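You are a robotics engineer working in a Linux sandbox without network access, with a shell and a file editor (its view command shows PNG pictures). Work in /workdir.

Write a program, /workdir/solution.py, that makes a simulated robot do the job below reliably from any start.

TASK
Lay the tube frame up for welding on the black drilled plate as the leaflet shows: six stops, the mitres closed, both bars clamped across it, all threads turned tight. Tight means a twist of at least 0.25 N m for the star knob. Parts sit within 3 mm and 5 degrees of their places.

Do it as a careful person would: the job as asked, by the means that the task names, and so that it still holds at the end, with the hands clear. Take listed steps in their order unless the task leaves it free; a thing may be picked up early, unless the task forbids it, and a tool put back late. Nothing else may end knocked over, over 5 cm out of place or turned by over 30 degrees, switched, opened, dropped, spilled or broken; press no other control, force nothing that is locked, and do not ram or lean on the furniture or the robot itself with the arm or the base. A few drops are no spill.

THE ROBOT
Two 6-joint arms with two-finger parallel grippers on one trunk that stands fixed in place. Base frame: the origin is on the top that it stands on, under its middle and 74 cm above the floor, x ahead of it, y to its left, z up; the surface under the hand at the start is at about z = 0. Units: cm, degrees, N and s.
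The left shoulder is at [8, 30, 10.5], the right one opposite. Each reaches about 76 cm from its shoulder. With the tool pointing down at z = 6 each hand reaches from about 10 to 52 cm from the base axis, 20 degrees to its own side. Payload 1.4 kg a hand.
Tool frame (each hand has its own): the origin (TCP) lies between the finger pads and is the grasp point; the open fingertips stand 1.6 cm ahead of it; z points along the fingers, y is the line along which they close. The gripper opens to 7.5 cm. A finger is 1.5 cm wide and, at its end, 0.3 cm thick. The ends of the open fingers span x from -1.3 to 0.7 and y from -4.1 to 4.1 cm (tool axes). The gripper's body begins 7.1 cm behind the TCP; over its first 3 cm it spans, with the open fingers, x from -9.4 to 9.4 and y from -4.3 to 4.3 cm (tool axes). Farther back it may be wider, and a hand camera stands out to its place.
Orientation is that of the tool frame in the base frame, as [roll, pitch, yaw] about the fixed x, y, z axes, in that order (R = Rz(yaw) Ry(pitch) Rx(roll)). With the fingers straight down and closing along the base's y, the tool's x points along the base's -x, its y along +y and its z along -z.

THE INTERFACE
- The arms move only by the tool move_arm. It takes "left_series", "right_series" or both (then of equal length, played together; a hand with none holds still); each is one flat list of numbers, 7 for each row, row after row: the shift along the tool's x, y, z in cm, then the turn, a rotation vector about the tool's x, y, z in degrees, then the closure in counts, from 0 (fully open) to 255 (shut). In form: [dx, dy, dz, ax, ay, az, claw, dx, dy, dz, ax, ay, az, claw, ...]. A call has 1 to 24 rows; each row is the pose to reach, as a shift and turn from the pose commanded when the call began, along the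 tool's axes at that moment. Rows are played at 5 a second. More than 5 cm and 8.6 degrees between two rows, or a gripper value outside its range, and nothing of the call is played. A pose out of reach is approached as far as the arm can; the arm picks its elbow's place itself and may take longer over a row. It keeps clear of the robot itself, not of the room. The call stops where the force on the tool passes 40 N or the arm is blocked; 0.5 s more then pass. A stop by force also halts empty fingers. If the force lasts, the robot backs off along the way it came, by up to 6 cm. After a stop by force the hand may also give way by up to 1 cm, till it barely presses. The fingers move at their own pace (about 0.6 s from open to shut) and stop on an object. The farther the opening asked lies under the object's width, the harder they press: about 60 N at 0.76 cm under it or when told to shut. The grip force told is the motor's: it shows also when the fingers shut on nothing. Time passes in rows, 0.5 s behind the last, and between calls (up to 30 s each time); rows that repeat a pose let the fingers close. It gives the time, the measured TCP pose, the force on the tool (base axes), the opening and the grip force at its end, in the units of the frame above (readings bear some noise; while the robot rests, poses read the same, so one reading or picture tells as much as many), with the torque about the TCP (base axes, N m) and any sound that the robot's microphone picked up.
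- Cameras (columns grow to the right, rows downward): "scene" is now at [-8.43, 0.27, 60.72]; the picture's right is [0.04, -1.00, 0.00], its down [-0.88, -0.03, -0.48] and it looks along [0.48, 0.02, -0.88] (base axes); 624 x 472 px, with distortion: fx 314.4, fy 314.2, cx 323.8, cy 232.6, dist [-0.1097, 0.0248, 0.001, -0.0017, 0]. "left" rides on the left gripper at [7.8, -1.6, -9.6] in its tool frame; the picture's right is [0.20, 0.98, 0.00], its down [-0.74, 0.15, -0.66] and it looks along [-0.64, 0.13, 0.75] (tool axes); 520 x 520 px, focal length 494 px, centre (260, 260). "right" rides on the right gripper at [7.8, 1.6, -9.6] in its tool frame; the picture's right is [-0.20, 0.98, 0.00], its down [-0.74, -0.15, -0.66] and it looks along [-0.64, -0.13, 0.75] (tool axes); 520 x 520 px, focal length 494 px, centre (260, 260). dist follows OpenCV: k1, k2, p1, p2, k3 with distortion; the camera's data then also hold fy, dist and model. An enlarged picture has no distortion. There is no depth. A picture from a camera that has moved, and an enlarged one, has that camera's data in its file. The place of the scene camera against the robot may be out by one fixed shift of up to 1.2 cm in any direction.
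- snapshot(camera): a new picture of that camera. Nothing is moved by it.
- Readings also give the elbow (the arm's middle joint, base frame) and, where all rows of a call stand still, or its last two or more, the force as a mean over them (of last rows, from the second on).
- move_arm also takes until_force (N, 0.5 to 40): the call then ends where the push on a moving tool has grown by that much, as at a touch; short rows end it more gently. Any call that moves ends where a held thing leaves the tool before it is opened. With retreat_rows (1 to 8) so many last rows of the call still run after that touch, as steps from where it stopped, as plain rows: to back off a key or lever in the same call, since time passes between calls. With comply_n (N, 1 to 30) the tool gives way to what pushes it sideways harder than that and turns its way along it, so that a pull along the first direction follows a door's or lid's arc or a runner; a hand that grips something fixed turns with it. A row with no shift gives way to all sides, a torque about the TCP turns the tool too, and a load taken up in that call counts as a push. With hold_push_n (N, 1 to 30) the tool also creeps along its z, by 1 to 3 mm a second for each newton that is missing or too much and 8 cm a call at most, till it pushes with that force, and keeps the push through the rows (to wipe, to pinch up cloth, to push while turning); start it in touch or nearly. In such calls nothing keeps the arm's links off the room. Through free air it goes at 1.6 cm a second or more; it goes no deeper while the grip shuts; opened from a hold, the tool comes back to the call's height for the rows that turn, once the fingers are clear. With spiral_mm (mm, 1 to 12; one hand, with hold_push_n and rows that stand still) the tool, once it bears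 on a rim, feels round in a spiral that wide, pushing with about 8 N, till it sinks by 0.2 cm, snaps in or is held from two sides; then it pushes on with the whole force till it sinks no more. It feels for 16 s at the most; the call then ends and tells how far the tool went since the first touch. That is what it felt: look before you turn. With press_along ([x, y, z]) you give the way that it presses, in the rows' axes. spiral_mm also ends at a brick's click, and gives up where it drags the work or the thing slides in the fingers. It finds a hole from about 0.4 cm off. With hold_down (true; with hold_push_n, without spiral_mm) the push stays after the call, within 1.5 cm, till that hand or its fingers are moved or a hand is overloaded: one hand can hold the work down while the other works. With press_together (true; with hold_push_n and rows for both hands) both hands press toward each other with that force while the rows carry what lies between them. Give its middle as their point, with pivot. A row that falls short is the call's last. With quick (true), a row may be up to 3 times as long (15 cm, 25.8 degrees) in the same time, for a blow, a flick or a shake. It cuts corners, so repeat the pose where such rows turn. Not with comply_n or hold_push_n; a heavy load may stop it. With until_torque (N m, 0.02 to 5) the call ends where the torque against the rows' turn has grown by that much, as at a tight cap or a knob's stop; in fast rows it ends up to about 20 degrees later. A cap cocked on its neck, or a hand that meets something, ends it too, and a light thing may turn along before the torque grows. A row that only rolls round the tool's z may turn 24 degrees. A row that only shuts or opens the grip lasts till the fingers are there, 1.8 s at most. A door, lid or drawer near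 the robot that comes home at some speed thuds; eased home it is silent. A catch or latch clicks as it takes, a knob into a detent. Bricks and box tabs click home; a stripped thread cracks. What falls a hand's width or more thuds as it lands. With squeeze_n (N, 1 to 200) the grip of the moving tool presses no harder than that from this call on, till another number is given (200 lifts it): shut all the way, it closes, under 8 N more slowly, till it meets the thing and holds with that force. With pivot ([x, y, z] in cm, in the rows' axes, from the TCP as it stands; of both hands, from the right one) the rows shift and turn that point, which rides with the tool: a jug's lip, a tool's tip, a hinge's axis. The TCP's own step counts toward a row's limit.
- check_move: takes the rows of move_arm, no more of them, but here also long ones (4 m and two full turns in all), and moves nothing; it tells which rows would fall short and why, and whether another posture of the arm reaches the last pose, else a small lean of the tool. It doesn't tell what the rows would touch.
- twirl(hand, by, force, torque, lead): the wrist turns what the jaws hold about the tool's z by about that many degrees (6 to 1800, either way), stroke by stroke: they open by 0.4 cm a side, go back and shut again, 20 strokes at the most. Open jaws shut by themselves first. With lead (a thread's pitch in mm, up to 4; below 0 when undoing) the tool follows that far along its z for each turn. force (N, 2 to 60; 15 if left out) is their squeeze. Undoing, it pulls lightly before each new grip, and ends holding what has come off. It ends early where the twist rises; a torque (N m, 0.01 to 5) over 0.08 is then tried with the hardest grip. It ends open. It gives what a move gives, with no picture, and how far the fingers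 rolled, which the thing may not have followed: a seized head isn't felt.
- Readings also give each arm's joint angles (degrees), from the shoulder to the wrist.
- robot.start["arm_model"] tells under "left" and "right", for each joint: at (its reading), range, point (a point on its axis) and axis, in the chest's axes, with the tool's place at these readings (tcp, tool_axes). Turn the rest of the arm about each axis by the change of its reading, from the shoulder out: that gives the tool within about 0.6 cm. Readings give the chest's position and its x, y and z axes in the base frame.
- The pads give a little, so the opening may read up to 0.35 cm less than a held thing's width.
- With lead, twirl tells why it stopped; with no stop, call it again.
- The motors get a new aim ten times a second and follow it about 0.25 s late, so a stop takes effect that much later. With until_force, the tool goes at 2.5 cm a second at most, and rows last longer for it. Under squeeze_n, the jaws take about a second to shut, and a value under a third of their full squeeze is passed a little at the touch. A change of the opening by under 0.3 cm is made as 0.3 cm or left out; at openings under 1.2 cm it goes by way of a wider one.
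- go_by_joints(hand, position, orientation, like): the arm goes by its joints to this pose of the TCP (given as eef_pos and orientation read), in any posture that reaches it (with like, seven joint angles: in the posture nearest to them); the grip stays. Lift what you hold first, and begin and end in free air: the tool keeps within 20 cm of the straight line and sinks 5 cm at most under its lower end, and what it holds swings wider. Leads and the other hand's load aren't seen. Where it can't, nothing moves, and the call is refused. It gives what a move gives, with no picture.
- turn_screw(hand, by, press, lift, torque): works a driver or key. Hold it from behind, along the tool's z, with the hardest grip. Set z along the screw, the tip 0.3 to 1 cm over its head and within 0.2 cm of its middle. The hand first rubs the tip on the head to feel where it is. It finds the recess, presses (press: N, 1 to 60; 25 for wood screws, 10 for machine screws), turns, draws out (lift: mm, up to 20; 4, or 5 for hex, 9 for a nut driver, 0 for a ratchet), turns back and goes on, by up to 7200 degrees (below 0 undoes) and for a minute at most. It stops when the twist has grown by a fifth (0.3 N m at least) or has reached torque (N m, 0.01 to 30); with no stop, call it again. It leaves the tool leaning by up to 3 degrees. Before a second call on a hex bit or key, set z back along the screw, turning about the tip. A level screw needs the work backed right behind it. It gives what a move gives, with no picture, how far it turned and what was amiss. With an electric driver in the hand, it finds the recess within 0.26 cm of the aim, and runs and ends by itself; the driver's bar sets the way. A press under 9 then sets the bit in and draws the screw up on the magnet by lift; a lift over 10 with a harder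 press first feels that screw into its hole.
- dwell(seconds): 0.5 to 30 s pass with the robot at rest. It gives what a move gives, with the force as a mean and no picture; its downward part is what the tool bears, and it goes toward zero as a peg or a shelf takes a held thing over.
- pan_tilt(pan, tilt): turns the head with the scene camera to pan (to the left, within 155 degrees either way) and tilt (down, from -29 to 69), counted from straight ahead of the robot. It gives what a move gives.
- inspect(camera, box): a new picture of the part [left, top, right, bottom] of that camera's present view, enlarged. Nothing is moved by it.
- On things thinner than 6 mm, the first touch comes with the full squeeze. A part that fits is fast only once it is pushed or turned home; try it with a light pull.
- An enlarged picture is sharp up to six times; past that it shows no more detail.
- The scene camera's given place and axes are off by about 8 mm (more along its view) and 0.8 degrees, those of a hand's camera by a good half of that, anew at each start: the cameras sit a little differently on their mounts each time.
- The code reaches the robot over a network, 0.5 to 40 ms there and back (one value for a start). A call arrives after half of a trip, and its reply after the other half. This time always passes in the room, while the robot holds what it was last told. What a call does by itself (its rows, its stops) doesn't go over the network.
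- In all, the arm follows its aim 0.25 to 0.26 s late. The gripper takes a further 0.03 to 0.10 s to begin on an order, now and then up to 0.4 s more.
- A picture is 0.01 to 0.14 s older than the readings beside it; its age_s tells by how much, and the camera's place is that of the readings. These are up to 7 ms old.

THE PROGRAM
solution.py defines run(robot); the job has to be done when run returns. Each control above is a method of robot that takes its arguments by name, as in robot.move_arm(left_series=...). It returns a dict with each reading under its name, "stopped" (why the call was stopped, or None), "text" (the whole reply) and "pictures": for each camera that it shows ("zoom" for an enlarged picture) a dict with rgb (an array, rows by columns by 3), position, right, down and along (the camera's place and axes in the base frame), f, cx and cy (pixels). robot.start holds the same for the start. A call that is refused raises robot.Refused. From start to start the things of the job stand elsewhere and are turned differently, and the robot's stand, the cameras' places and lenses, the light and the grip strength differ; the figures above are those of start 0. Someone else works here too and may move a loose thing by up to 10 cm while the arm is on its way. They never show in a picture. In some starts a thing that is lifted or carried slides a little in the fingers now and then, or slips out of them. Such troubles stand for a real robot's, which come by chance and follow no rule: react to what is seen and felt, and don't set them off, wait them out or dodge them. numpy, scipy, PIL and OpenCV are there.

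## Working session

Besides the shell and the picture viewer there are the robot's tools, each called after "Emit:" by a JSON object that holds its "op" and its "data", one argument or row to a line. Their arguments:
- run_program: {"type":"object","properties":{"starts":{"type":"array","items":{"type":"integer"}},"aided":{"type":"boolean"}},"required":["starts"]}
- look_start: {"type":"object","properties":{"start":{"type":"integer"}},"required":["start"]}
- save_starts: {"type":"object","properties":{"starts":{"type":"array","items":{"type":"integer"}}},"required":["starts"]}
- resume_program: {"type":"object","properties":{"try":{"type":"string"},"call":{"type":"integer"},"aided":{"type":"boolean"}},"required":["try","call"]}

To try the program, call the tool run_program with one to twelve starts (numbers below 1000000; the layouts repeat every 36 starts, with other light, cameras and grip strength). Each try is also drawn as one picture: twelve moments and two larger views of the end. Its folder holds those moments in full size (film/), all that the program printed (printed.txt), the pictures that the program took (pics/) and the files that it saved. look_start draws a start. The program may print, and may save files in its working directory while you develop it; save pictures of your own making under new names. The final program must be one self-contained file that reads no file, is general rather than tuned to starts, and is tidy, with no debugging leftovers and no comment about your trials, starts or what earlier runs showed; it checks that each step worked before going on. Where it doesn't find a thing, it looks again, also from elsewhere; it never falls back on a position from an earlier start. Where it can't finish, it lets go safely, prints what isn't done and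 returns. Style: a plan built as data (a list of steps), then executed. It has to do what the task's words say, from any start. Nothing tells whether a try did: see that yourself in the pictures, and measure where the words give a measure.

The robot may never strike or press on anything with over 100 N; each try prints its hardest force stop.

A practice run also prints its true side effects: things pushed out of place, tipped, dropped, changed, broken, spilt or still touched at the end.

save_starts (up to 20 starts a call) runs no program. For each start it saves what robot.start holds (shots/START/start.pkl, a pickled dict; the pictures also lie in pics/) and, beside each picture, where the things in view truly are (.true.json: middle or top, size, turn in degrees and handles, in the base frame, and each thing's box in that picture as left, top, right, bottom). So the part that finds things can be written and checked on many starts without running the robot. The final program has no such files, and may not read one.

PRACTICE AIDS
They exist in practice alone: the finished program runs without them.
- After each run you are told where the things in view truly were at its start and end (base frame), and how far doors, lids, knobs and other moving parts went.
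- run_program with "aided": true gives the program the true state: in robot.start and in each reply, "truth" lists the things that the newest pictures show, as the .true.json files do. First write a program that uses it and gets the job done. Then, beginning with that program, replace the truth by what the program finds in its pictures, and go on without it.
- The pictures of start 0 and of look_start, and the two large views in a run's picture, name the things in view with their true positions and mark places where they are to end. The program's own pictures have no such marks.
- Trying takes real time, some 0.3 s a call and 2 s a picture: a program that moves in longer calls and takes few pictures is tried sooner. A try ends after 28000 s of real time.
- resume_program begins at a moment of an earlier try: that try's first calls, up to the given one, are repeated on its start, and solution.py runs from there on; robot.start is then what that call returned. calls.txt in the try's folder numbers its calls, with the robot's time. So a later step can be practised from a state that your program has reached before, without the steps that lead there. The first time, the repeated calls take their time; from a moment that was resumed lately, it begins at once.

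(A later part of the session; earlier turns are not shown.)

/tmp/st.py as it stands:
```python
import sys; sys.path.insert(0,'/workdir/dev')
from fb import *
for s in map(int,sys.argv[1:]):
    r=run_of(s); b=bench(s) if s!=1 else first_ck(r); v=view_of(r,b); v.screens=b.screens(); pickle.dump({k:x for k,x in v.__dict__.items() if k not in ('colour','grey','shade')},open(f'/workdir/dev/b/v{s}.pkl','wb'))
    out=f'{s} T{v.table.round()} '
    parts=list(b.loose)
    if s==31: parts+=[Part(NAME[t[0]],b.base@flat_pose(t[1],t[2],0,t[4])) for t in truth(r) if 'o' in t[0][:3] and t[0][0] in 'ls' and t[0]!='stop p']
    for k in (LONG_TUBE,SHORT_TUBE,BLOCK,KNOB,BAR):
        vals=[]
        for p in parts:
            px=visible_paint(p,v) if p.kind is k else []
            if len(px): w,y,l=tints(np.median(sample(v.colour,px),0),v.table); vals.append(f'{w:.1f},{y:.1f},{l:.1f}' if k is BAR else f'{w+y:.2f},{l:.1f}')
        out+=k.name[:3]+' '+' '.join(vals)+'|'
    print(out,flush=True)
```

```bash
cd /workdir/dev; cat parts/a_geom* parts/b_view* parts/d_shapes*
```

```text
import math
import re
from contextlib import suppress
from dataclasses import dataclass
from functools import cached_property, lru_cache, partial, reduce
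from itertools import product

import cv2
import numpy as np
from scipy.optimize import linear_sum_assignment
from scipy.sparse.csgraph import dijkstra
from scipy.spatial import ConvexHull
from scipy.spatial.transform import Rotation

# ---------------------------------------------------------------- geometry

X, Y, Z = np.eye(3)


def norm(vector):
    return float(np.linalg.norm(vector))


def unit(vector):
    return vector / (np.linalg.norm(vector, axis=-1, keepdims=True) + 1e-12)


def wrap(angle, period=360.0):
    return (angle + period / 2) % period - period / 2


def heading(vector):
    return np.degrees(np.arctan2(vector[..., 1], vector[..., 0]))


def angle_between(first, second):
    return np.degrees(np.arccos(np.clip((unit(first) * unit(second)).sum(-1), -1, 1)))


def turn(vector):
    """Rotation matrix of a rotation vector in degrees."""
    return cv2.Rodrigues(np.radians(np.asarray(vector, float)))[0]


def turn_vector(matrix):
    vectors = Rotation.from_matrix(matrix[..., :3, :3].reshape(-1, 3, 3)).as_rotvec()
    return np.degrees(vectors).reshape(matrix.shape[:-2] + (3,))


def turn_onto(first, second):
    """Shortest rotation that takes one direction onto another."""
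    axis = np.cross(first, second)
    return turn(unit(axis if norm(axis) > 1e-9 else np.cross(first, (0.6, 0.8, 0))) * angle_between(first, second))


def pose(position=(0, 0, 0), rotation=None):
    result = np.eye(4)
    result[:3, 3] = position
    if rotation is not None:
        result[:3, :3] = rotation
    return result


def hinge(axis, angles, position=(0, 0, 0)):
    """Poses that are turned about x, y or z (axis 0, 1 or 2) by each of the angles."""
    angles = np.radians(angles)
    result = np.tile(pose(position), angles.shape + (1, 1))
    a, b = (axis + 1) % 3, (axis + 2) % 3
    result[..., a, a] = result[..., b, b] = np.cos(angles)
    result[..., b, a] = np.sin(angles)
    result[..., a, b] = -np.sin(angles)
    return result


def flat_pose(x, y, z, yaw):
    return hinge(2, yaw, (x, y, z))


def inverse(frame):
    return np.linalg.inv(frame)


def apply(frame, points):
    return np.asarray(points, float) @ frame[:3, :3].T + frame[:3, 3]


def nudge(step):
    """Small motion from three shifts (cm) and three turns (degrees)."""
    return pose(step[:3], turn(step[3:6]))


def nudge_about(pivot, step):
    return pivot @ nudge(step) @ inverse(pivot)


def step_of(motion):
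    return np.concatenate([motion[..., :3, 3], turn_vector(motion)], -1)


def shifted(frame, shift):
    return pose(shift) @ frame


def between(first, second, share):
    return first @ nudge(step_of(inverse(first) @ second) * share)


def gap(first, second):
    """Distance (cm) and angle (degrees) between two poses."""
    step = step_of(inverse(first) @ second)
    return norm(step[:3]), norm(step[3:])


def ring(radius, z, count):
    angles = np.arange(count) * 2 * np.pi / count
    return np.stack([radius * np.cos(angles), radius * np.sin(angles), np.full(count, float(z))], 1)


def solve(residual, start, spread, scale, rounds=6):
    """Robust Gauss-Newton fit of parameters that are believed within spread of zero; also gives their certainty."""
    value, spread = np.array(start, float), np.asarray(spread, float)
    for _ in range(rounds):
        error = residual(value)
        slope = np.stack([(residual(value + 1e-3 * axis) - error) / 1e-3 for axis in np.eye(len(value))], 1)
        weight = 1 / (scale ** 2 + error ** 2) / (1 + (error / (3 * scale)) ** 2)
        certainty = slope.T @ (slope * weight[:, None]) + np.diag(spread ** -2.0)
        step = np.linalg.solve(certainty, slope.T @ (weight * error) + value / spread ** 2)
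        value -= step
        if np.abs(step).max() < 1e-3:
            break
    return value, certainty


# ---------------------------------------------------------------- solids
# A solid is convex and is kept as its outward planes; a slab is given by its eight corners.


def slab(xs, ys, zs, top_xs=None, top_ys=None):
    """Corners of a box, whose face at the second z may have other spans."""
    spans = ((xs, ys), (top_xs or xs, top_ys or ys))
    return np.array([[[(x, y, z) for x in span[0]] for y in span[1]] for z, span in zip(zs, spans)], float)


def skin_of(corners, spacing):
    """Points all over a slab's faces."""
    counts = [math.ceil(np.linalg.norm(np.diff(corners, axis=k), axis=3).max() / spacing) + 1 for k in range(3)]
    shares = [np.stack([1 - share, share], 1) for share in (np.linspace(0, 1, count) for count in counts)]
    outer = np.ones(counts, bool)
    outer[1:-1, 1:-1, 1:-1] = False
    return np.einsum("ia,jb,kc,abcd->ijkd", *shares, corners)[outer]


def solid(corners):
    return np.unique(ConvexHull(np.reshape(corners, (-1, 3))).equations.round(5), axis=0)


def post(radius, low, high):
    return solid([ring(radius * 1.035, z, 12) for z in (low, high)])


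def moved(planes, frame):
    return planes @ inverse(frame)


def distance_to(solids, points):
    """Distance of each point from the nearest solid, negative inside; a little short near corners and far off."""
    flat = np.reshape(points, (-1, 3)).T.astype(np.float32)
    nearest = np.full(flat.shape[1], 99.0, np.float32)
    for planes in solids:
        planes = planes.astype(np.float32)
        few = planes if len(planes) < 10 else planes[[*planes[:, :3].argmax(0), *planes[:, :3].argmin(0)]]
        distance = (few[:, :3] @ flat + few[:, 3:]).max(0)
        if few is not planes:
            close = distance < np.minimum(nearest, 5)
            distance[close] = (planes[:, :3] @ flat[:, close] + planes[:, 3:]).max(0)
        nearest = np.minimum(nearest, distance)
    return nearest.reshape(np.shape(points)[:-1])


def in_batches(function, rows, size):
    """The function's results for all the rows, worked out for so many at a time to spare memory."""
    return np.concatenate([function(rows[first:first + size]) for first in range(0, len(rows), size)])


def screened(solids, points, eye, margin):
    """Which points lie behind a solid, grown by margin, as seen from the eye."""
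    hidden, columns = np.zeros(len(points), bool), np.vstack([np.transpose(points), np.ones(len(points))])
    for planes in solids:
        start, end = planes @ columns - margin, planes[:, :3] @ eye + planes[:, 3] - margin
        near = np.flatnonzero((start[end > 0] <= 0).all(0))
        if len(near):
            rate = end[:, None] - start[:, near]
            cross = -start[:, near] / np.where(np.abs(rate) < 1e-9, 1e-9, rate)
            first, last = np.where(rate <= -1e-9, cross, 0).max(0), np.where(rate > -1e-9, cross, 1).min(0)
            hidden[near] |= first.clip(0) < last.clip(None, 1)
    return hidden


# ---------------------------------------------------------------- kinematics
# Joints: pan, shoulder, elbow, wrist, swing, roll, counted alike on both arms.

SIDES = {"left": 1, "right": -1}
ARM_FOOT = np.array([6.0, 30.0, 0.0])
SHOULDER = np.array([2.0, 0.0, 10.5])
UPPER_ARM = np.array([0.0, 0.0, 26.4])
FOREARM = np.array([24.5, 0.0, 6.0])
WRIST = np.array([0.0, 0.0, -7.4])
HAND = np.array([-4.4, 0.0, -16.63])
FINGERS_DOWN = np.diag([-1.0, 1.0, -1.0])
JOINT_AXES = (2, 1, 1, 1, 0, 2)
JOINT_ZERO = (0, 0, 90, 90, 0, 0)
JOINT_LOW = np.array([-148.0, -88.0, 20.0, -88.0, -88.0, -118.0])
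JOINT_HIGH = np.array([148.0, 118.0, 175.0, 88.0, 88.0, 118.0])
LINK_MASSES = [(1, 1.47, (0, 0, 13)), (2, 0.98, (12, 0, 5)), (3, 0.47, (0, 0, -5)), (4, 0.4, (0, 0, 0)),
               (5, 0.8, (0.5, 0, -5))]
LINK_SLABS = [slab((-4, 5), (-4, 4), (0, 13.5)),
              slab((-3.5, 3.5), (-3.5, 3.5), (-3, 29.5), None, (-5, 5)),
              slab((-3.5, 27), (-3.7, 3.7), (2, 9.5)),
              slab((-3.5, 9.5), (-3.5, 3.5), (-11, 3.5), (-3.5, 4))]
GRAVITY = -9.81 * Z
FINGER_TIP = 1.6
FULL_OPENING = 7.5


def arm_foot(side):
    return ARM_FOOT * (1, SIDES[side], 1)


def links(side, q):
    """Frames of the six joints and of the tool."""
    frames = [np.eye(4)]
    for k, offset in enumerate((arm_foot(side), SHOULDER, UPPER_ARM, FOREARM, WRIST, 0 * Z)):
        frames.append(frames[-1] @ hinge(JOINT_AXES[k], np.asarray(q)[..., k] - JOINT_ZERO[k], offset))
    return frames[1:] + [frames[-1] @ pose(HAND, FINGERS_DOWN)]


def forward(side, q):
    return links(side, q)[-1]


def joints_for(side, tool):
    """Joint angles for tool poses, elbow up; not a number where the arm is too short."""
    hand = tool @ inverse(pose(HAND, FINGERS_DOWN))
    centre = hand[..., :3, 3] - arm_foot(side)
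    pan = heading(centre)
    local = hinge(2, -pan) @ hand
    pitch = np.arctan2(local[..., 0, 2], local[..., 2, 2])
    swing = -np.arcsin(np.clip(local[..., 1, 2], -1, 1))
    roll = np.arctan2(local[..., 1, 0], local[..., 1, 1])
    out = np.hypot(centre[..., 0], centre[..., 1]) - WRIST[2] * np.sin(pitch) - SHOULDER[0]
    up = centre[..., 2] - WRIST[2] * np.cos(pitch) - SHOULDER[2]
    upper, fore = norm(UPPER_ARM), norm(FOREARM)
    cosine = (out * out + up * up - upper * upper - fore * fore) / (2 * upper * fore)
    bend = np.arccos(np.where(np.abs(cosine) > 1, np.nan, cosine))
    shoulder = np.arctan2(out, up) - np.arctan2(fore * np.sin(bend), upper + fore * cosine)
    elbow = bend + math.atan2(FOREARM[2], FOREARM[0])
    return np.degrees(np.stack([np.radians(pan), shoulder, elbow, pitch + np.pi - shoulder - elbow, swing, roll], -1))


def joint_room(q):
    """Degrees left to the nearest joint limit."""
    return np.nan_to_num(np.minimum(q - JOINT_LOW, JOINT_HIGH - q).min(-1), nan=-90.0)


def torques_of(frames, link, centre, force):
    """Torques (N m) that a force on a point of one link puts on the joints."""
    point = (frames[link][..., :3, :3] @ np.asarray(centre, float)[..., None])[..., 0] + frames[link][..., :3, 3]
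    return np.stack([(np.cross(point - frame[..., :3, 3], force) * frame[..., :3, axis]).sum(-1) * (k <= link) / 100
                     for k, (frame, axis) in enumerate(zip(frames, JOINT_AXES))], -1)


def joint_loads(side, q, load):
    """Torques from the arm's weight and from a load: a point in the tool frame and the force on it."""
    frames = links(side, q)
    return (sum(torques_of(frames, link, centre, mass * GRAVITY) for link, mass, centre in LINK_MASSES)
            + torques_of(frames, 6, load[..., :3], load[..., 3:]))


def tool_pose(position, yaw, lean=0.0):
    """Fingers down, the hand camera looking toward yaw, the fingertips leaning that way."""
    return pose(position, turn(Z * yaw) @ turn(Y * -lean) @ FINGERS_DOWN)


def hand_slabs(opening):
    """The two fingers, the rails, the motor and the camera, in the tool frame."""
    inner = opening / 2
    rails = max(4.3, inner + 2.4)
    return [slab((-0.5, 0.7), (s * inner, s * (inner + 0.35)), (FINGER_TIP, -4.3),
                 (-9.4, 0.7), (s * inner, s * (inner + 2.0))) for s in (-1, 1)] + [
        slab((-9.4, 0.7), (-rails, rails), (-8.5, -4.3)),
        slab((-7.4, -1.4), (-3, 3), (-20, -8.5)),
        slab((-1.4, 9.6), (-3, 3), (-12.6, -9.2))]

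# ---------------------------------------------------------------- pictures


class View:
    """A picture; frame is its camera's pose in the frame worked in, screens are solids that may hide things."""

    def __init__(self, picture):
        self.rgb = np.asarray(picture["rgb"], np.uint8)
        self.height, self.width = self.rgb.shape[:2]
        self.focal = np.array([picture["f"], picture.get("fy", picture["f"])], float)
        self.centre = np.array([picture["cx"], picture["cy"]], float) - 0.5
        self.lens = np.array(picture.get("dist", np.zeros(5)), float)
        axes = np.array([picture["right"], picture["down"], picture["along"]], float).T
        self.told = pose(picture["position"], Rotation.from_matrix(axes).as_matrix())
        self.frame = self.told
        self.screens = []

    @cached_property
    def colour(self):
        return cv2.GaussianBlur(self.rgb.astype(np.float32), (0, 0), 0.8)

    @cached_property
    def grey(self):
        return self.colour.mean(2)

    @cached_property
    def shade(self):
        return cv2.log(self.colour + 25)

    @cached_property
    def table(self):
        """A small picture of the colour that the bare table has, or would have, all over the view."""
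        pixels = level_grid((0, 0), (self.width, self.height), 0, 100 / self.width)[..., :2].swapaxes(0, 1)
        points, colours = self.on_level(pixels, 0), sample(self.colour, pixels)
        red, green, blue = np.moveaxis(np.log(colours + 3), -1, 0)
        tan = (np.abs(points[..., :2]) < (34, 56)).all(-1) & ~on_plate(self.on_level(pixels, PLATE_TOP), 2)
        tan &= (red - blue > 0.15) & (red - green < 0.3) & (red > 3.5)
        if tan.mean() < 0.02:
            return np.full_like(colours, (150, 130, 97))
        tan &= red - blue > np.median((red - blue)[tan]) - 0.1
        sums, counts = (cv2.GaussianBlur(np.float32(layer), (0, 0), 5) for layer in (colours * tan[..., None], tan))
        return (sums + 0.03 * np.median(colours[tan], 0)) / (counts[..., None] + 0.03)

    def likeness(self, measure, pixels):
        """How well the pixels agree with a colour, which is measured against the table's."""
        return measure(sample(self.colour, pixels), sample(self.table, pixels * 100 / self.width))

    def project(self, points, frame=None):
        frame = self.frame if frame is None else frame
        local = (np.asarray(points, float) - frame[:3, 3]) @ frame[:3, :3]
        flat = local[..., :2] / np.maximum(local[..., 2:], 1e-3)
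        if self.lens.any():
            k1, k2, p1, p2, _ = self.lens
            x, y = flat[..., 0], flat[..., 1]
            r2 = np.minimum(x * x + y * y, 2.5)
            scale = 1 + k1 * r2 + k2 * r2 * r2
            flat = np.stack([x * scale + 2 * p1 * x * y + p2 * (r2 + 2 * x * x),
                             y * scale + 2 * p2 * x * y + p1 * (r2 + 2 * y * y)], -1)
        return flat * self.focal + self.centre

    def rays(self, pixels):
        flat = (np.asarray(pixels, float) - self.centre) / self.focal
        if self.lens.any():
            flat = cv2.undistortPoints(flat.reshape(-1, 1, 2), np.eye(3), self.lens).reshape(flat.shape)
        return unit(np.concatenate([flat, np.ones_like(flat[..., :1])], -1) @ self.frame[:3, :3].T)

    def on_level(self, pixels, z):
        """Where the pixels' rays meet the height z."""
        rays, eye = self.rays(pixels), self.frame[:3, 3]
        return eye + rays * (z - eye[2]) / np.minimum(rays[..., 2:], -1e-3)

    def holds(self, pixels, border=2):
        return ((pixels >= border) & (pixels < (self.width - border, self.height - border))).all(-1)

    def shows(self, points, border=3):
        ahead = (points - self.frame[:3, 3]) @ self.frame[:3, 2] > 2
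        return ahead & self.holds(self.project(points), border) & ~screened(self.screens, points, self.frame[:3, 3], 0.15)
< truncated lines 371-374 >
...focal[0] / max((point - self.frame[:3, 3]) @ self.frame[:3, 2], 1.0)


def stitch(wide, tiles, zoom):
    """One large picture, along the wide picture's axes, from enlarged ones of the same camera, lit like it."""
    focal, low = wide.focal[0] * zoom, np.array([-1.25, -0.85])
    size = tuple(int(2 * focal * -edge) for edge in low)
    canvas = np.full(size[::-1] + (3,), 255, np.uint8)
    lens = np.array([[focal, 0, -low[0] * focal], [0, focal, -low[1] * focal], [0, 0, 1]])
    for tile in tiles:
        own = np.array([[tile.focal[0], 0, tile.centre[0]], [0, tile.focal[1], tile.centre[1]], [0, 0, 1]])
        warp = lens @ wide.told[:3, :3].T @ tile.told[:3, :3] @ np.linalg.inv(own)
        inside = cv2.warpPerspective(np.full(tile.rgb.shape[:2], 255, np.uint8), warp, size) == 255
        pixels = level_grid((0, 0), (tile.width, tile.height), 0, 1 / 12)[..., :2].reshape(-1, 2)
        same = wide.project(tile.frame[:3, 3] + tile.rays(pixels), tile.frame @ inverse(tile.told) @ wide.told)
        gain = np.median((sample(wide.colour, same) + 1) / (sample(tile.colour, pixels) + 1), 0)
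        canvas[inside] = cv2.warpPerspective(np.clip(tile.rgb * gain, 0, 255), warp, size)[inside]
    right, down, along, position = wide.told[:3].T
    return View(dict(rgb=canvas, f=focal, cx=lens[0, 2] + 0.5, cy=lens[1, 2] + 0.5,
                     right=right, down=down, along=along, position=position))


def ramp(values, low, high):
    return np.clip((values - low) / (high - low), 0, 1)


def sample(image, pixels):
    pixels = np.clip(np.asarray(pixels, np.float32), -9999, 9999)
    shape = pixels.shape[:-1]
    rows = pixels.reshape(shape[0], -1, 2)
    values = cv2.remap(image, rows, None, cv2.INTER_LINEAR, borderMode=cv2.BORDER_REPLICATE)
    return values.reshape(shape + image.shape[2:])


def level_grid(low, high, z, density):
    xs, ys = (np.arange(low[k], high[k], 1 / density) for k in range(2))
    return np.stack(np.broadcast_arrays(xs[:, None], ys[None, :], float(z)), -1)


def disc(radius):
    span = np.arange(-math.ceil(radius), math.ceil(radius) + 1)
    return np.clip(radius + 0.5 - np.hypot(span[:, None], span[None, :]), 0, 1).astype(np.float32)


def find_edges(image, pixels, normals, reach, rising=0, floor=1.0):
    """Offset along each normal of the best edge within reach, and whether there is one.

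    rising: 1 where the picture must grow along the normal, -1 where it must fall, 0 for any change.
    """
    steps = np.arange(-reach - 1.0, reach + 1.01, 0.5)
    profile = sample(image, pixels[:, None] + normals[:, None] * steps[:, None])
    slope = (profile[:, 4:] - profile[:, :-4]) / 2
    if slope.ndim == 3:
        slope = np.linalg.norm(slope, axis=2) / math.sqrt(slope.shape[2])
    else:
        rising = np.broadcast_to(rising, len(pixels))[:, None]
        slope = np.where(rising == 0, np.abs(slope), slope * rising)
    steps = steps[2:-2]
    peak = (slope[:, 1:-1] >= slope[:, :-2]) & (slope[:, 1:-1] > slope[:, 2:])
    best = (peak * slope[:, 1:-1] * (1 - 0.5 * (steps[1:-1] / reach) ** 2)).argmax(1) + 1
    row = np.arange(len(pixels))
    before, top, after = slope[row, best - 1], slope[row, best], slope[row, best + 1]
    offset = steps[best] + 0.25 * np.clip((before - after) / np.minimum(before - 2 * top + after, -1e-6), -2, 2)
    return offset, peak[row, best - 1] & (top > floor)


def normals_of(pixels, ahead, inside):
    """Unit normals of an outline at pixels, which runs on toward ahead; they point away from inside."""
    normals = unit(ahead - pixels)[:, ::-1] * (1, -1)
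    return normals * np.sign(((pixels - inside) * normals).sum(1, keepdims=True) + 1e-9)



# ---------------------------------------------------------------- the parts
# A part's frame has its origin under its middle; tubes and bars run along x, a tube's long side faces -y.


class Kind:
    """A shape made of outlines stacked along z. A colour gives it away: that of one band, or of whatever faces up."""

    def __init__(self, name, outlines, tiers, mass, likeness, band=None, marked=()):
        self.name, self.mass, self.likeness, self.band = name, mass, likeness, band
        outlines = np.array(outlines, float)
        self.size = np.ptp(outlines, axis=(0, 1))
        self.middle = Z * self.size[2] / 2
        self.oblong = self.size[0] > 1.3 * self.size[1]
        self.tiers = [solid(outlines[first:last + 1]) for first, last in tiers]
        following = np.roll(outlines, -1, 1)
        faces = unit(np.cross(following[:-1] - outlines[:-1], outlines[1:] - outlines[:-1]))
        faces = np.concatenate([[0 * faces[0] - Z], faces, [0 * faces[0] + Z]])
        edges, paint = [], []
        for level, corner in np.ndindex(outlines.shape[:2]):
            start = outlines[level, corner]
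            lines = [(following[level, corner], faces[level, corner], faces[level + 1, corner], level in marked)]
            if level + 1 < len(outlines):
                lines.append((outlines[level + 1, corner], faces[level + 1, corner - 1], faces[level + 1, corner], False))
            for end, one, other, always in lines:
                count = int(np.clip(round(norm(end - start) / 0.3), 1, 32))
                edges += [[*start + (end - start) * (k + 0.5) / count, *unit(end - start), *one, *other, always or self.oblong]
                          for k in range(count)]
        rims = [outlines[0] * (0.95, 0, 1), *outlines, outlines[-1] * (0.95, 0, 1)]
        for level, corner in np.ndindex(faces.shape[:2]):
            along = (following - outlines)[max(level - 1, 0), corner]
            count = max(1, round(norm(along) / 0.8)) * (band in (level, None))
            paint += [[*(rims[level] + rims[level + 1])[corner] / 2 + along * (k + 0.5) / count, *faces[level, corner]]
                      for k in range(count)]
        self.edges, self.paint = np.array(edges), np.array(paint)
        self.skin = self.edges[np.unique((self.edges[:, :3] / 0.8).round(), axis=0, return_index=True)[1], :3]

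    def bored(self, radius, z):
        """Adds the rim of a bore in the top or the bottom."""
        rim, normal = ring(radius, z, 24), Z if z else -Z
        self.edges = np.vstack([self.edges, np.hstack([rim, unit(np.cross(Z, rim)), np.tile([*normal, *normal, 1], (24, 1))])])
        return self

    def outline(self, eye, up):
        """Points and directions of the edges that show from the eye, all in the part's frame."""
        sight = unit(eye - self.edges[:, :3])
        one, other = ((sight * self.edges[:, k:k + 3]).sum(1) for k in (6, 9))
        lit = np.maximum(self.edges[:, 6:9] @ up, self.edges[:, 9:12] @ up) > (0.65 if self.oblong else -2)
        shown = (one * other < 0) | (self.edges[:, 12] > 0) & lit & (np.maximum(one, other) > 0.05)
        edges = self.edges[shown & (np.abs((sight * self.edges[:, 3:6]).sum(1)) < 0.97)]
        edges = edges[~screened(self.tiers, edges[:, :3], eye, -0.08)]
        return edges[:, :3], edges[:, 3:6]

    def painted(self, eye, up):
        """Points of the telling colour that face the eye."""
        points, normals = self.paint[:, :3], self.paint[:, 3:]
        return points[((unit(eye - points) * normals).sum(1) > 0.25) & (normals @ up > (-2 if self.band else 0.75))]


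def tints(colours, table):
    """Logarithms of red over green, green over blue and brightness, each against the table's."""
    red, green, blue = np.moveaxis(np.log((colours + 4) / (table + 4)), -1, 0)
    return red - green, green - blue, (red + green + blue) / 3


def red_likeness(colours, table):
    warm, yellow, _ = tints(colours, table)
    return ramp(warm, 0.15, 0.55) * ramp(yellow - 0.4 * warm, 0.1, -0.1)


def orange_likeness(colours, table):
    warm, yellow, _ = tints(colours, table)
    return ramp(warm, 0.1, 0.25) * ramp(yellow - 0.1 * warm, -0.2, -0.05)


def black_likeness(colours, table):
    warm, yellow, light = tints(colours, table)
    return ramp(light, -0.35, -0.8) * ramp(np.abs(warm + yellow + 0.3), 0.6, 0.35)


def steel_likeness(colours, table):
    warm, yellow, light = tints(colours, table)
    grey = ramp(warm + yellow, -0.04, -0.13) * ramp(warm + yellow, -0.7, -0.55) * ramp(light, -0.85, -0.6)
    return np.maximum(grey, ramp(reduce(np.minimum, np.moveaxis(colours, -1, 0)), 215, 235))


def blue_likeness(colours, table):
    warm, yellow, _ = tints(colours, table)
    return ramp(warm + yellow, -0.55, -0.75)


def tube_outlines(length):
    half = length / 2
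    return [[(-half, -1.25, z), (half, -1.25, z), (half - 2.5, 1.25, z), (2.5 - half, 1.25, z)] for z in (0, 2.5)]


def box_outlines(length, width, height):
    return [[(x * length / 2, y * width / 2, z) for x, y in ((-1, -1), (1, -1), (1, 1), (-1, 1))] for z in (0, height)]


def knob_outlines():
    lobes = np.cos(7 * np.arange(56) * 2 * np.pi / 56)[:, None]
    return [ring(radius, z, 56) * (1 + depth * lobes * (1, 1, 0))
            for radius, depth, z in ((1.05, 0, 0), (1.05, 0, 1.5), (1.84, 0.085, 1.55), (1.84, 0.085, 2.75), (1.6, 0.085, 3))]


PIN_SHANK = 2.2
PIN_PROFILE = ((0.66, 0), (0.78, 0.12), (0.78, 2.18), (1.2, 2.2), (1.2, 4.2), (1.2, 4.8), (1.2, 5.15), (0.95, 5.4))
PIN = Kind("stop pin", [ring(radius, z, 28) for radius, z in PIN_PROFILE], ((0, 2), (3, 7)), 0.14,
           red_likeness, band=5, marked=(4, 5, 7))
LONG_TUBE = Kind("long tube", tube_outlines(27.4), ((0, 1),), 0.37, steel_likeness)
SHORT_TUBE = Kind("short tube", tube_outlines(17.4), ((0, 1),), 0.22, steel_likeness)
BAR = Kind("clamp bar", box_outlines(16.8, 2.6, 1.4), ((0, 1),), 0.2, orange_likeness).bored(0.55, 1.4)
BLOCK = Kind("blue block", box_outlines(15, 9.4, 2.7), ((0, 1),), 0, blue_likeness)
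KNOB = Kind("star knob", knob_outlines(), ((0, 1), (2, 4)), 0.03, black_likeness, marked=(0,)).bored(0.52, 0)
KIT = {PIN: 6, LONG_TUBE: 2, SHORT_TUBE: 2, BAR: 2, KNOB: 2}


@dataclass(eq=False)
class Part:
    kind: Kind
    frame: np.ndarray
    support: float = 0.0
    colour: float = 0.0
    seen: float = 0.0
    ends: float = 1.0

    @property
    def middle(self):
        return apply(self.frame, self.kind.middle)

    @property
    def solids(self):
        return [moved(tier, self.frame) for tier in self.kind.tiers]

    @property
    def tilt(self):
        return angle_between(self.frame[:3, 2], Z)

    @property
    def merit(self):
        return self.support * min(1.0, self.colour + 0.2) * self.seen ** 0.2 * (0.5 + 0.5 * self.ends)


def spins_of(part):
    """The part as it is, and a star knob also turned by a third and two thirds of a lobe."""
    return [Part(part.kind, part.frame @ hinge(2, spin)) for spin in ((0, 17, 34) if part.kind is KNOB else (0,))]


def visible_edges(part, view):
    """Edge points that the view should show (in the part's frame), their pixels and normals, and their share of all."""
    points, directions = part.kind.outline(apply(inverse(part.frame), view.frame[:3, 3]), part.frame[2, :3])
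    shown = view.shows(apply(part.frame, points))
    pixels, ahead = (view.project(apply(part.frame, points[shown] + step * directions[shown])) for step in (0, 0.01))
    return points[shown], pixels, unit(ahead - pixels)[:, ::-1] * (1, -1), shown.sum() / max(len(shown), 1)


def visible_paint(part, view):
    points = apply(part.frame, part.kind.painted(apply(inverse(part.frame), view.frame[:3, 3]), part.frame[2, :3]))
    return view.project(points[view.shows(points)])


def judge(part, views):
    """Notes how much of the part is in view, and how well its edges, its ends and its colour bear it out."""
    hits, places, colours, shares = [], [], [], []
    for view in views:
        points, pixels, normals, share = visible_edges(part, view)
        shares.append(share)
        if len(pixels) > 8:
            scale = view.scale_at(part.middle)
            offset, found = find_edges(view.shade, pixels, normals, 2.0 + scale / 20, 0, 0.012)
            hits += list(found & (np.abs(offset) < 0.7 + scale / 24))
            places += list(np.where(np.abs(points[:, 1]) < 1.2, points[:, 0], 0))
            paint = visible_paint(part, view)
            colours += list(view.likeness(part.kind.likeness, paint)) if len(paint) else []
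    part.support, part.colour, part.seen = np.mean(hits or 0), (sum(colours) + 0.25) / (len(colours) + 0.5), max(shares)
    if part.kind.oblong:
        ends = [np.array(hits)[sign * np.array(places) > 3] for sign in (-1, 1)]
        part.ends = np.mean([end.mean() if len(end) > 3 else 0.5 for end in ends])
    return part


def slide_part(part, view, window, normal=Z):
    """The part shifted, by up to window and square to normal, to where its edges and colour show best."""
    _, pixels, normals, _ = visible_edges(part, view)
    paint = visible_paint(part, view)
    if len(pixels) < 10:
        return part
    scale = view.scale_at(part.middle)
    stride = max(1.0, scale / 12)
    steps = np.arange(-math.ceil(window * scale / stride), math.ceil(window * scale / stride) + 1) * stride
    shifts = np.stack(np.meshgrid(steps, steps), -1).reshape(-1, 2)
    keep = np.linspace(0, len(pixels) - 1, min(len(pixels), 70)).astype(int)
    spots, across = pixels[keep, None] + shifts, normals[keep, None] * stride * 0.8
    change = reduce(np.maximum, cv2.split(cv2.absdiff(sample(view.shade, spots + across), sample(view.shade, spots - across))))
    score = (change / (change + 0.1)).mean(0) - 0.03 * (shifts ** 2).sum(1) / steps[-1] ** 2
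    if len(paint):
        score += 0.4 * view.likeness(part.kind.likeness, paint[::len(paint) // 16 + 1, None] + shifts).mean(0)
    top = apply(part.frame, Z * part.kind.size[2] * 0.8)
    eye, ray = view.frame[:3, 3], view.rays(view.project(top) + shifts[score.argmax()])
    return Part(part.kind, shifted(part.frame, eye + ray * ((top - eye) @ normal) / (ray @ normal) - top))


def fit_part(part, views, spread, pivot=None, reaches=(0.3, 0.15, 0.08)):
    """The part moved so that its edges fit; spread tells how far it may shift and turn in the pivot's axes."""
    pivot = pose(part.frame[:3, 3]) if pivot is None else pivot
    step = np.zeros(6)
    for reach in reaches:
        trial, found = Part(part.kind, nudge_about(pivot, step) @ part.frame), []
        for view in views:
            points, pixels, normals, _ = visible_edges(trial, view)
            if len(points) > 8:
                offset, good = find_edges(view.shade, pixels, normals, max(2.0, reach * view.scale_at(trial.middle)), 0, 0.01)
                found.append((view, points[good], (pixels + normals * offset[:, None])[good], normals[good]))
        if not found:
            break

        def residual(value):
            frame = nudge_about(pivot, value) @ part.frame
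            return np.concatenate([((view.project(apply(frame, points)) - target) * normals).sum(1)
                                   for view, points, target, normals in found])

        step, _ = solve(residual, step, spread, 0.3 + 4 * reach, 3)
    return judge(Part(part.kind, nudge_about(pivot, step) @ part.frame), views)
```

```bash
cd /workdir/dev; sed -n 76,84p parts/b_view.py; cat parts/e_find* parts/e_stray*; cat st.py dl.py
```

```text
    def shows(self, points, border=3):
        ahead = (points - self.frame[:3, 3]) @ self.frame[:3, 2] > 2
        return ahead & self.holds(self.project(points), border) & ~screened(self.screens, points, self.frame[:3, 3], 0.15)

    def scale_at(self, point):
        """Pixels to the centimetre."""
        return self.focal[0] / max((point - self.frame[:3, 3]) @ self.frame[:3, 2], 1.0)




# ---------------------------------------------------------------- finding things

ZONE_LOW, ZONE_HIGH = np.array([-42.0, -63.0]), np.array([40.0, 63.0])
DENSITY = 2.5
LEAFLET_HALF = 21.1
LEAFLET_RISE = np.array([13.6, 0.0, 26.4])


def peaks_of(score, floor, apart, most):
    """Cells of the highest scores over floor, some way apart."""
    top = (score > floor) & (score >= cv2.dilate(score, np.ones((2 * apart + 1,) * 2, np.uint8)))
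    cells = np.argwhere(top)
    return cells[np.argsort(-score[top])[:most]]


def on_plate(points, margin=0.0):
    return (np.abs(np.asarray(points)[..., :2]) < PLATE_HALF + margin).all(-1)


def patches(kind, grid, colour, shown):
    """Points of a level grid, with headings, where a patch of colour has the size of the kind's top."""
    layers = np.dstack([colour * shown, shown]).astype(np.float32)
    along, across = kind.size[0] / 2 - 0.4, kind.size[1] / 2 - 0.3
    cells = level_grid((-along - across - 2,) * 2, (along + across + 2,) * 2, 0, DENSITY)
    cells -= cells[len(cells) // 2, len(cells) // 2]
    best, turned = np.zeros(shown.shape, np.float32), np.zeros(shown.shape)
    for yaw in np.arange(0, 180, 3.0) if kind.oblong else [0.0]:
        local = np.abs(cells @ turn(Z * yaw))
        outside = np.maximum(local[..., 0] - along, local[..., 1] - across)
        inner, outer = (cv2.filter2D(layers, -1, (zone / zone.sum()).astype(np.float32))
                        for zone in (outside < 0, (outside > 0.7) & (outside < 1.6)))
        score = inner[..., 0] / np.maximum(inner[..., 1], 0.6) - 0.7 * (outer[..., 0] + 0.1) / (outer[..., 1] + 0.1)
        turned[score > best] = yaw
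        best = np.maximum(best, score)
    return [(grid[tuple(cell)], turned[tuple(cell)]) for cell in peaks_of(best, 0.2, 3, 16)]


def flat_guesses(kind, view, level):
    """Poses where a patch of the size and colour of the kind's top lies at that level."""
    low, high = (ZONE_LOW, ZONE_HIGH) if level == 0 else (-PLATE_HALF - 8, PLATE_HALF + 8)
    grid = level_grid(low, high, level + kind.size[2], DENSITY)
    shown = view.shows(grid.reshape(-1, 3)).reshape(grid.shape[:2])
    colour = view.likeness(steel_likeness if kind is PIN else kind.likeness, view.project(grid))
    spins = (0, 17, 34) if kind is KNOB else (0, 180) if kind in (LONG_TUBE, SHORT_TUBE) else (0,)
    return [flat_pose(*point[:2], level, yaw + spin)
            for point, yaw in patches(kind, grid, colour, shown) if on_plate(point) == (level > 0) for spin in spins]


def red_spots(view, known):
    """Pixels of the red patches that could be the ring of a pin that is not among the known; a long patch may be two."""
    red = in_batches(lambda rows: red_likeness(rows, view.table.mean((0, 1))).astype(np.float32), view.colour, 100)
    red = cv2.GaussianBlur(red, (0, 0), 1.0)
    _, labels, stats, middles = cv2.connectedComponentsWithStats(cv2.dilate((red > 0.25).astype(np.uint8), np.ones((3, 3))))
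    points = view.on_level(middles, 4.5)
    points = np.where(on_plate(points, 1)[:, None], view.on_level(middles, PLATE_TOP + 1.5), points)
    scales = np.array([view.scale_at(point) for point in points])
    areas = stats[:, cv2.CC_STAT_AREA] / scales ** 2
    inside = ((points[:, :2] > ZONE_LOW) & (points[:, :2] < ZONE_HIGH)).all(1)
    spots = []
    for label in np.flatnonzero(inside & (areas > 0.12) & (areas < 9) & view.shows(points)):
        spreads, axes = np.linalg.eigh(np.cov(np.nonzero(labels == label)[::-1]))
        steps = (-1, 1) if spreads[1] > scales[label] ** 2 else (0,)
        spots += [middles[label] + step * math.sqrt(spreads[1]) * axes[:, 1] for step in steps]
    taken = [view.project(apply(part.frame, 4.5 * Z)) for part in known if part.kind is PIN]
    return [spot for spot in spots if all(norm(spot - other) > 1.5 * view.scale_at(view.on_level(spot, 4.5)) for other in taken)]


def stands(pin):
    """Whether a pin at the height of the holes is in one."""
    return abs(pin.frame[2, 3] - PLATE_TOP + PIN_SHANK) > 1 or np.linalg.norm((HOLES - pin.frame[:3, 3])[:, :2], axis=1).min() < 0.35


def pin_at(pixel, view):
    """The pin, standing, leaning or lying, that best explains a red patch."""
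    levels = [0.0] + [PLATE_TOP, PLATE_TOP - PIN_SHANK] * bool(on_plate(view.on_level(pixel, PLATE_TOP + 2), 2))

    def attempt(level, tilt, toward):
        rotation = turn(Z * toward) @ turn(Y * tilt)
        foot = level + (1.2 if tilt == 90 else 0.7 * math.sin(math.radians(tilt)))
        band = view.on_level(pixel, foot + 4.5 * rotation[2, 2])
        part = slide_part(Part(PIN, pose(band - 4.5 * rotation[:, 2], rotation)), view, 1.5)
        swing = (0.1, 0.1, 0.1) if tilt == 0 else (0.1, 0.1, 12) if tilt == 90 else (12, 12, 0.1)
        return fit_part(part, [view], (0.5, 0.5, 0.05, *swing), pose(part.middle) if tilt == 90 else None)

    best = max(filter(stands, (attempt(level, 0, 0) for level in levels)), key=lambda part: part.merit)
    if best.support < 0.75:
        others = [attempt(level, tilt, toward) for level in levels[:2] for tilt, count in ((20, 8), (45, 8), (90, 18))
                  for toward in np.arange(count) * 360 / count]
        best = max([best] + others, key=lambda part: part.merit - 0.07 * (part.tilt > 3))
    return best


def overlap(first, second):
    """Whether two parts would take up the same room."""
    core = apply(first.frame, first.kind.middle + np.outer(np.linspace(-0.3, 0.3, 7), first.kind.size * (1, 0, 0)))
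    return distance_to(second.solids, core).min() < 0.3


def alike(first, second):
    return first.kind is second.kind and norm(first.middle - second.middle) < 1


def clash(first, second, view):
    """Whether two parts would take up the same room, or are one part seen at two distances."""
    tops = [view.project(apply(part.frame, 1.7 * part.kind.middle)) for part in (first, second)]
    twins = first.kind is second.kind and norm(tops[0] - tops[1]) < view.scale_at(first.middle)
    return twins or overlap(first, second) or overlap(second, first)


def part_at(kind, frame, view):
    """The part of this kind, lying flat, that fits best near a guessed frame."""
    part = Part(kind, frame)
    for window, reaches in ((1.6, (0.45, 0.3)), (2.4 * kind.oblong, (0.3, 0.15, 0.08))):
        part = slide_part(part, view, window) if window else part
        part = fit_part(part, [view], (0.5, 0.5, 0.03, 0.1, 0.1, 12), reaches=reaches)
    return part


def sized(part, view):
    """A tube that shows one end only may be of the other length; gives the one that fits clearly better."""
    if part.kind not in (LONG_TUBE, SHORT_TUBE) or part.ends > 0.9:
        return part
    other = SHORT_TUBE if part.kind is LONG_TUBE else LONG_TUBE
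    rivals = [fit_part(Part(other, part.frame @ pose(sign * (other.size - part.kind.size) / 2)), [view], (0.5, 0.2, 0.03, 0.1, 0.1, 2))
              for sign in (-1, 1)]
    trace("sized", part, part.ends, *[(round(r.support, 2), round(float(r.colour), 2), round(r.ends, 2)) for r in rivals])
    return max([part] + rivals, key=lambda tube: tube.support * tube.colour * (1 + tube.ends) + 0.3 * (tube is part))


def surest(found, known, view):
    """The best of all that clash, the surest first."""
    kept = []
    for part in sorted(found, key=lambda part: -part.merit):
        if not any(clash(part, other, view) for other in [*known, *kept]):
            kept.append(part)
    return kept


def find_parts(view, kinds, known):
    """Parts of these kinds that the view shows besides the known ones."""
    found = [pin_at(pixel, view) for pixel in red_spots(view, known)] if PIN in kinds else []
    found += [part_at(kind, frame, view) for kind in kinds for level in (0.0, PLATE_TOP) for frame in flat_guesses(kind, view, level)
              if not any(overlap(Part(kind, frame), part) for part in known)]
    found += [part_at(part.kind, part.frame @ hinge(2, spin), view) for part in surest(found, known, view)
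              if part.kind.oblong and part.merit < 0.65 and part.colour > 0.6 for spin in (-8, -4, 4, 8)]
    return [sized(part, view) for part in surest(found, known, view)
            if part.merit > (0.3 if part.kind in (BAR, BLOCK) and part.colour > 0.85 else 0.6 if part.kind is KNOB else 0.45)]


def find_leaflet(view):
    """Solid of the leaflet's stand, from where its lower corners part from the table."""
    rise = unit(LEAFLET_RISE)
    border = [(Y * y, -rise) for y in np.linspace(-20, 20, 15)]
    border += [(Y * sign * LEAFLET_HALF + rise * up, Y * sign) for sign in (-1, 1) for up in np.linspace(0.7, 9, 8)]
    inner, outer = (np.array([point + way * step for point, way in border]) for step in (-0.4, 0.4))
    places = level_grid((12, -16), (28, 16), 0, 2.5).reshape(-1, 1, 3)
    best = (-1.0, None)
    for yaw in np.arange(-24, 24.1, 1.5):
        paper, beside = (view.likeness(steel_likeness, view.project(places + points @ turn(Z * -yaw))) for points in (inner, outer))
        score = (paper * (1 - beside)).mean(1)
        if score.max() > best[0]:
            best = (score.max(), flat_pose(*places[score.argmax(), 0], yaw))
    stand = slab((-0.3, 19.5), (-LEAFLET_HALF - 0.3, LEAFLET_HALF + 0.3), (0, 27), (LEAFLET_RISE[0] - 0.3, 19.5))
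    return moved(solid(stand), best[1])


def plate_solids():
    return [solid(slab((-12.5, 12.5), (-17.5, 17.5), (0, PLATE_TOP))), solid(slab((-1.6, 1.6), (-20, 20), (0, 1.0))),
            *(moved(post(0.5, PLATE_TOP, STUD_TOP), pose((*stud, 0))) for stud in STUDS)]


def stand_solids(base):
    """The plates under the arms, and the head's foot and mast."""
    pieces = [slab((-4, 4), (-10, 10), (0, 0.5)) + arm_foot(side) for side in SIDES]
    pieces += [[ring(5.5, 0, 12), ring(4.2, 9, 12)], [ring(2.8, 8, 12), ring(2.8, 55, 12) - 14 * X]]
    return [moved(solid(corners), base) for corners in pieces]


def base_from(view):
    """The robot's base frame in the plate's, from a scene view whose camera has been fitted."""
    yaw = heading((view.frame @ inverse(view.told))[:, 0])
    return flat_pose(*(view.frame[:3, 3] - turn(Z * yaw) @ view.told[:3, 3])[:2], 0, yaw)


# ---------------------------------------------------------------- finding things that have fallen

TILTS = {PIN: ((0, 1), (20, 8), (45, 12), (70, 18), (90, 18), (110, 18), (180, 1)),
         KNOB: ((0, 1), (30, 8), (61, 18), (90, 18), (120, 12), (150, 8), (180, 1))}


def relief_of(solids):
    """Height of the table and of the solids on it all over the zone: the least and the most close by."""
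    cells = level_grid(ZONE_LOW, ZONE_HIGH, 0, DENSITY)
    relief = np.zeros(cells.shape[:2])
    for planes in solids:
        upward = planes[planes[:, 2] > 0.01]
        tops = cells + Z * (-(cells @ upward[:, :3].T + upward[:, 3]) / upward[:, 2]).min(2, keepdims=True)
        relief = np.where(distance_to([planes], tops) < 0.01, np.maximum(relief, tops[..., 2]), relief)
    return np.array([spread(relief, np.ones((3, 3), np.uint8)) for spread in (cv2.erode, cv2.dilate)], np.float32)


def rests(kind, rotations, anchor, point, eye, relief):
    """The parts, turned in one of these ways, that are borne up with their anchor on the line from the eye to a point."""
    places = eye + np.outer((np.arange(0.5, 13, 0.3) - eye[2]) / (point - eye)[2], point - eye)
    arms = (kind.skin - anchor) @ np.swapaxes(rotations, 1, 2)
    points = places[:, None, None] + arms
    cells = np.clip(((points[..., :2] - ZONE_LOW) * DENSITY).round().astype(int), 0, np.array(relief.shape[1:]) - 1)
    gaps = points[..., 2] - relief[:, cells[..., 0], cells[..., 1]]
    free, gaps = gaps[0].min(2) > -0.15, np.where(gaps > -0.15, gaps, np.inf).min(0)
    lowest, parts = gaps.min(2), []
    for place, way in np.argwhere(free & (lowest < 0.15)):
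        feet = (kind.skin[gaps[place, way] < lowest[place, way] + 0.4] - kind.middle) @ rotations[way].T
        if (feet @ ring(1, 0, 8).T).max(0).min() > -0.7:
            parts.append(Part(kind, pose(places[place] - lowest[place, way] * Z, rotations[way]) @ pose(-anchor)))
    return parts


def beam_rotations(kind, sight, yaw):
    """The ways, pitched and rolled, in which a beam looks like a level one of that heading along a line of sight."""
    across = unit(np.cross(turn(Z * yaw)[:, 0], sight))
    level = unit(np.cross(Z, across))
    axes = [turn(across * pitch) @ level for pitch in np.arange(-45, 46, 3)]
    return np.array([turn(Z * heading(axis)) @ turn(Y * -math.degrees(math.asin(axis[2]))) @ turn(X * roll)
                     for axis in axes for roll in np.arange(0, 180 if kind is BAR else 360, 22.5)])


def stray_patches(kind, view, known, blinds):
    """Patches of a beam's or a knob's colour that no known part explains; on the bare plate a knob shows by its edges."""
    grid = level_grid(ZONE_LOW, ZONE_HIGH, PLATE_TOP + 0.1, DENSITY)
    pixels = view.project(grid)

    def behind(solids, level, margin):
        return screened(solids, view.on_level(pixels, level).reshape(-1, 3), view.frame[:3, 3], margin).reshape(grid.shape[:2])

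    same = [planes for part in known if part.kind.likeness is kind.likeness or part.kind is PIN for planes in part.solids]
    shown = view.holds(pixels) & ~behind(same, 0, 0.3) & ~behind(blinds, 1, 1) & (np.abs(view.on_level(pixels, 0)[..., 1]) < 59)
    colour = view.likeness(kind.likeness, pixels)
    if kind.oblong:
        return patches(kind, grid, colour, shown)
    solids = [planes for part in known for planes in part.solids]
    bare = behind(plate_solids(), 0, 0.3) & ~behind(solids, PLATE_TOP, -0.2)
    contrast = cv2.morphologyEx(sample(view.shade, pixels).mean(2), cv2.MORPH_GRADIENT, np.ones((2, 2), np.uint8))
    smooth = on_plate(grid, -0.6) & (np.linalg.norm(grid[:, :, None, :2] - HOLES[:, :2], axis=3).min(2) > 1.35)
    shown &= ~bare | smooth & ~behind(plate_solids()[2:] + solids, PLATE_TOP, 0.5)
    layers = np.dstack([np.where(bare, ramp(contrast, 0.05, 0.15), colour) * shown, shown]).astype(np.float32)
    near, far = (cv2.GaussianBlur(layers, (0, 0), width * DENSITY) for width in (1, 3))
    score = near[..., 0] / (near[..., 1] + 0.2) - far[..., 0] / (far[..., 1] + 0.02)
    return [(grid[tuple(cell)], 0) for cell in peaks_of(score, 0.15, 3, 12)]


def face_up(part):
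    """A beam that is upside down counts as one that lies the right way up, its ends swapped."""
    flip = part.kind.oblong and part.frame[2, 2] < -0.1
    return Part(part.kind, part.frame @ nudge_about(pose(part.kind.middle), 180.0 * flip * np.eye(6)[4]))


def find_strays(view, kind, known, blinds):
    """Parts of a kind that rest in any way, on anything that is known, the best for each patch of its colour."""
    eye, found = view.frame[:3, 3], []
    relief = relief_of(plate_solids() + [planes for part in known for planes in part.solids])
    if kind is PIN:
        spots = [(view.on_level(pixel, PLATE_TOP), 0) for pixel in red_spots(view, known)]
    else:
        spots = stray_patches(kind, view, known, blinds)[:8]
    for point, yaw in spots:
        rotations = beam_rotations(kind, point - eye, yaw) if kind.oblong else np.array(
            [turn(Z * toward) @ turn(Y * tilt) for tilt, count in TILTS[kind] for toward in np.arange(count) * 360 / count])
        trials = [trial for part in rests(kind, rotations, 4.5 * Z if kind is PIN else kind.middle, point, eye, relief)
                  for trial in spins_of(face_up(part))]
        trials = [judge(slide_part(trial, view, 1.6), [view]) for trial in trials]
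        for reaches, count in (((0.45, 0.3), 12), ((0.3, 0.15, 0.08), 4)):
            trials = sorted(trials, key=lambda trial: -trial.merit)[:count]
            trials = [slide_part(trial, view, 2.4) if kind.oblong else trial for trial in trials]
            trials = [fit_part(trial, [view], (0.5, 0.5, 0.1, 4, 4, 8), pose(trial.middle), reaches) for trial in trials]
        found += trials
    return [part for part in found if part.seen > 0.3]
from dl import *
import time
sel=sys.argv[1]; part=int(sys.argv[2]) if len(sys.argv)>2 else None; ims=[]
for k,(d,n,t,D) in enumerate([x for x in drops() if sel in x[3]['kind'] or sel in f'{x[0][-3:]}/{x[1]}']):
    if part is not None and k%2!=part: continue
    b,v=scene(d,n,D); kind=NAMES[t['name'][:6]]; m=true_mid(b,t); t0=time.time()
    for a in b.arms.values(): a.q=a.parked.copy()
    T=[(NAMES[x['name'][:6]],true_mid(b,x)) for x in D['truth'] if x['name'][:6] in NAMES and x is not t]
    b.loose=[p for p in b.loose if p.kind is BLOCK or any(k_ is p.kind and norm(c-p.middle)<1.5 for k_,c in T)]
    v.screens=b.screens()+[pl for p in b.parts() for pl in p.solids]
    rel=relief_of(b.solids()); t1=time.time()
    S=surest(find_strays(v,kind,b.parts(),b.screens()[4:]),b.parts(),v); t2=time.time()
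    F=find_parts(v,[kind],b.parts())
    near=lambda L:[p for p in L if norm(v.project(p.middle)-v.project(m))<4*v.scale_at(m)]
    f=lambda p:f'm{p.merit:.2f} s{p.support:.2f} c{p.colour:.2f} t{p.tilt:.0f} err {(p.middle-m).round(1)}'
    print(d[-3:],n,kind.name[:5],'t',t['tilt'],'z',t['centre'][2],f'{t1-t0:.0f}+{t2-t1:.0f}s','|',*[f(p) for p in near(S)[:1]],'| flat',*[f(p) for p in near(F)[:1]],'| else',[round(float(p.merit),2) for p in S if p not in near(S)][:2],flush=True)
    im,M=crop(v,m,max(kind.size)*0.6+1.5,250)
    for p in near(S)[:1]:
        for x in visible_edges(p,v)[1]*M[0,0]+M[:,2]: cv2.circle(im,(int(x[0]*16),int(x[1]*16)),10,(0,255,0),-1,cv2.LINE_AA,4)
    cv2.putText(im,f"{d[-3:]}/{n} t{t['tilt']}",(3,14),0,0.45,(255,255,0),1); ims.append(im)
save(tile(ims,6),f'/tmp/m{part or ""}.png')
from ck import *
import __main__,os
for k in dir(lib):
    if not k.startswith('__') and not hasattr(__main__,k): setattr(__main__,k,getattr(lib,k))
NAMES={'stop p':PIN,'long m':LONG_TUBE,'short ':SHORT_TUBE,'orange':BAR,'star k':KNOB}
def drops():
    prev=None;pd=None
    for d in sorted(glob.glob('/workdir/runs/04[78]_start*')):
        for f in sorted(glob.glob(d+'/drop_*.pkl'),key=lambda f:int(f.split('_')[-1][:-4])):
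            n=int(f.split('_')[-1][:-4]); D=pickle.load(open(f,'rb')); T=[t for t in D['truth'] if 'leaf' not in t['name']]
            if d!=pd: prev=T; pd=d; continue
            new=[t for t in T if NAMES[t['name'][:6]].name==D['kind'] and not any(p['name']==t['name'] and np.linalg.norm(np.array(p['centre'])-t['centre'])<0.6 for p in prev)]
            prev=T+prev
            if new: yield d,n,new[0],D
def scene(d,n,D):
    b=ck(os.path.basename(d),n); v=View.__new__(View); v.__dict__.update(D['view']); v.rgb=cv2.imread(f'{d}/drop_{n}.png')[...,::-1].copy(); return b,v
def true_mid(b,t):
    return apply(b.base,t['centre'])
def crop(v,p,half,size=190,g=0.7):
    s=v.scale_at(p); z=size/(2*half*s); c=v.project(p)
    M=np.array([[z,0,size/2-z*c[0]],[0,z,size/2-z*c[1]]]); im=cv2.warpAffine(v.rgb,M,(size,size),flags=cv2.INTER_CUBIC); return (255*(im/255)**g).astype(np.uint8),M
if __name__=='__main__':
    ims=[]
    for d,n,t,D in drops():
        if D['kind']!='star knob': continue
        b,v=scene(d,n,D); im,_=crop(v,true_mid(b,t),6); cv2.putText(im,f"{d[-3:]}/{n} t{t['tilt']}",(3,14),0,0.45,(255,255,0),1); ims.append(im)
    save(tile(ims,8))
```

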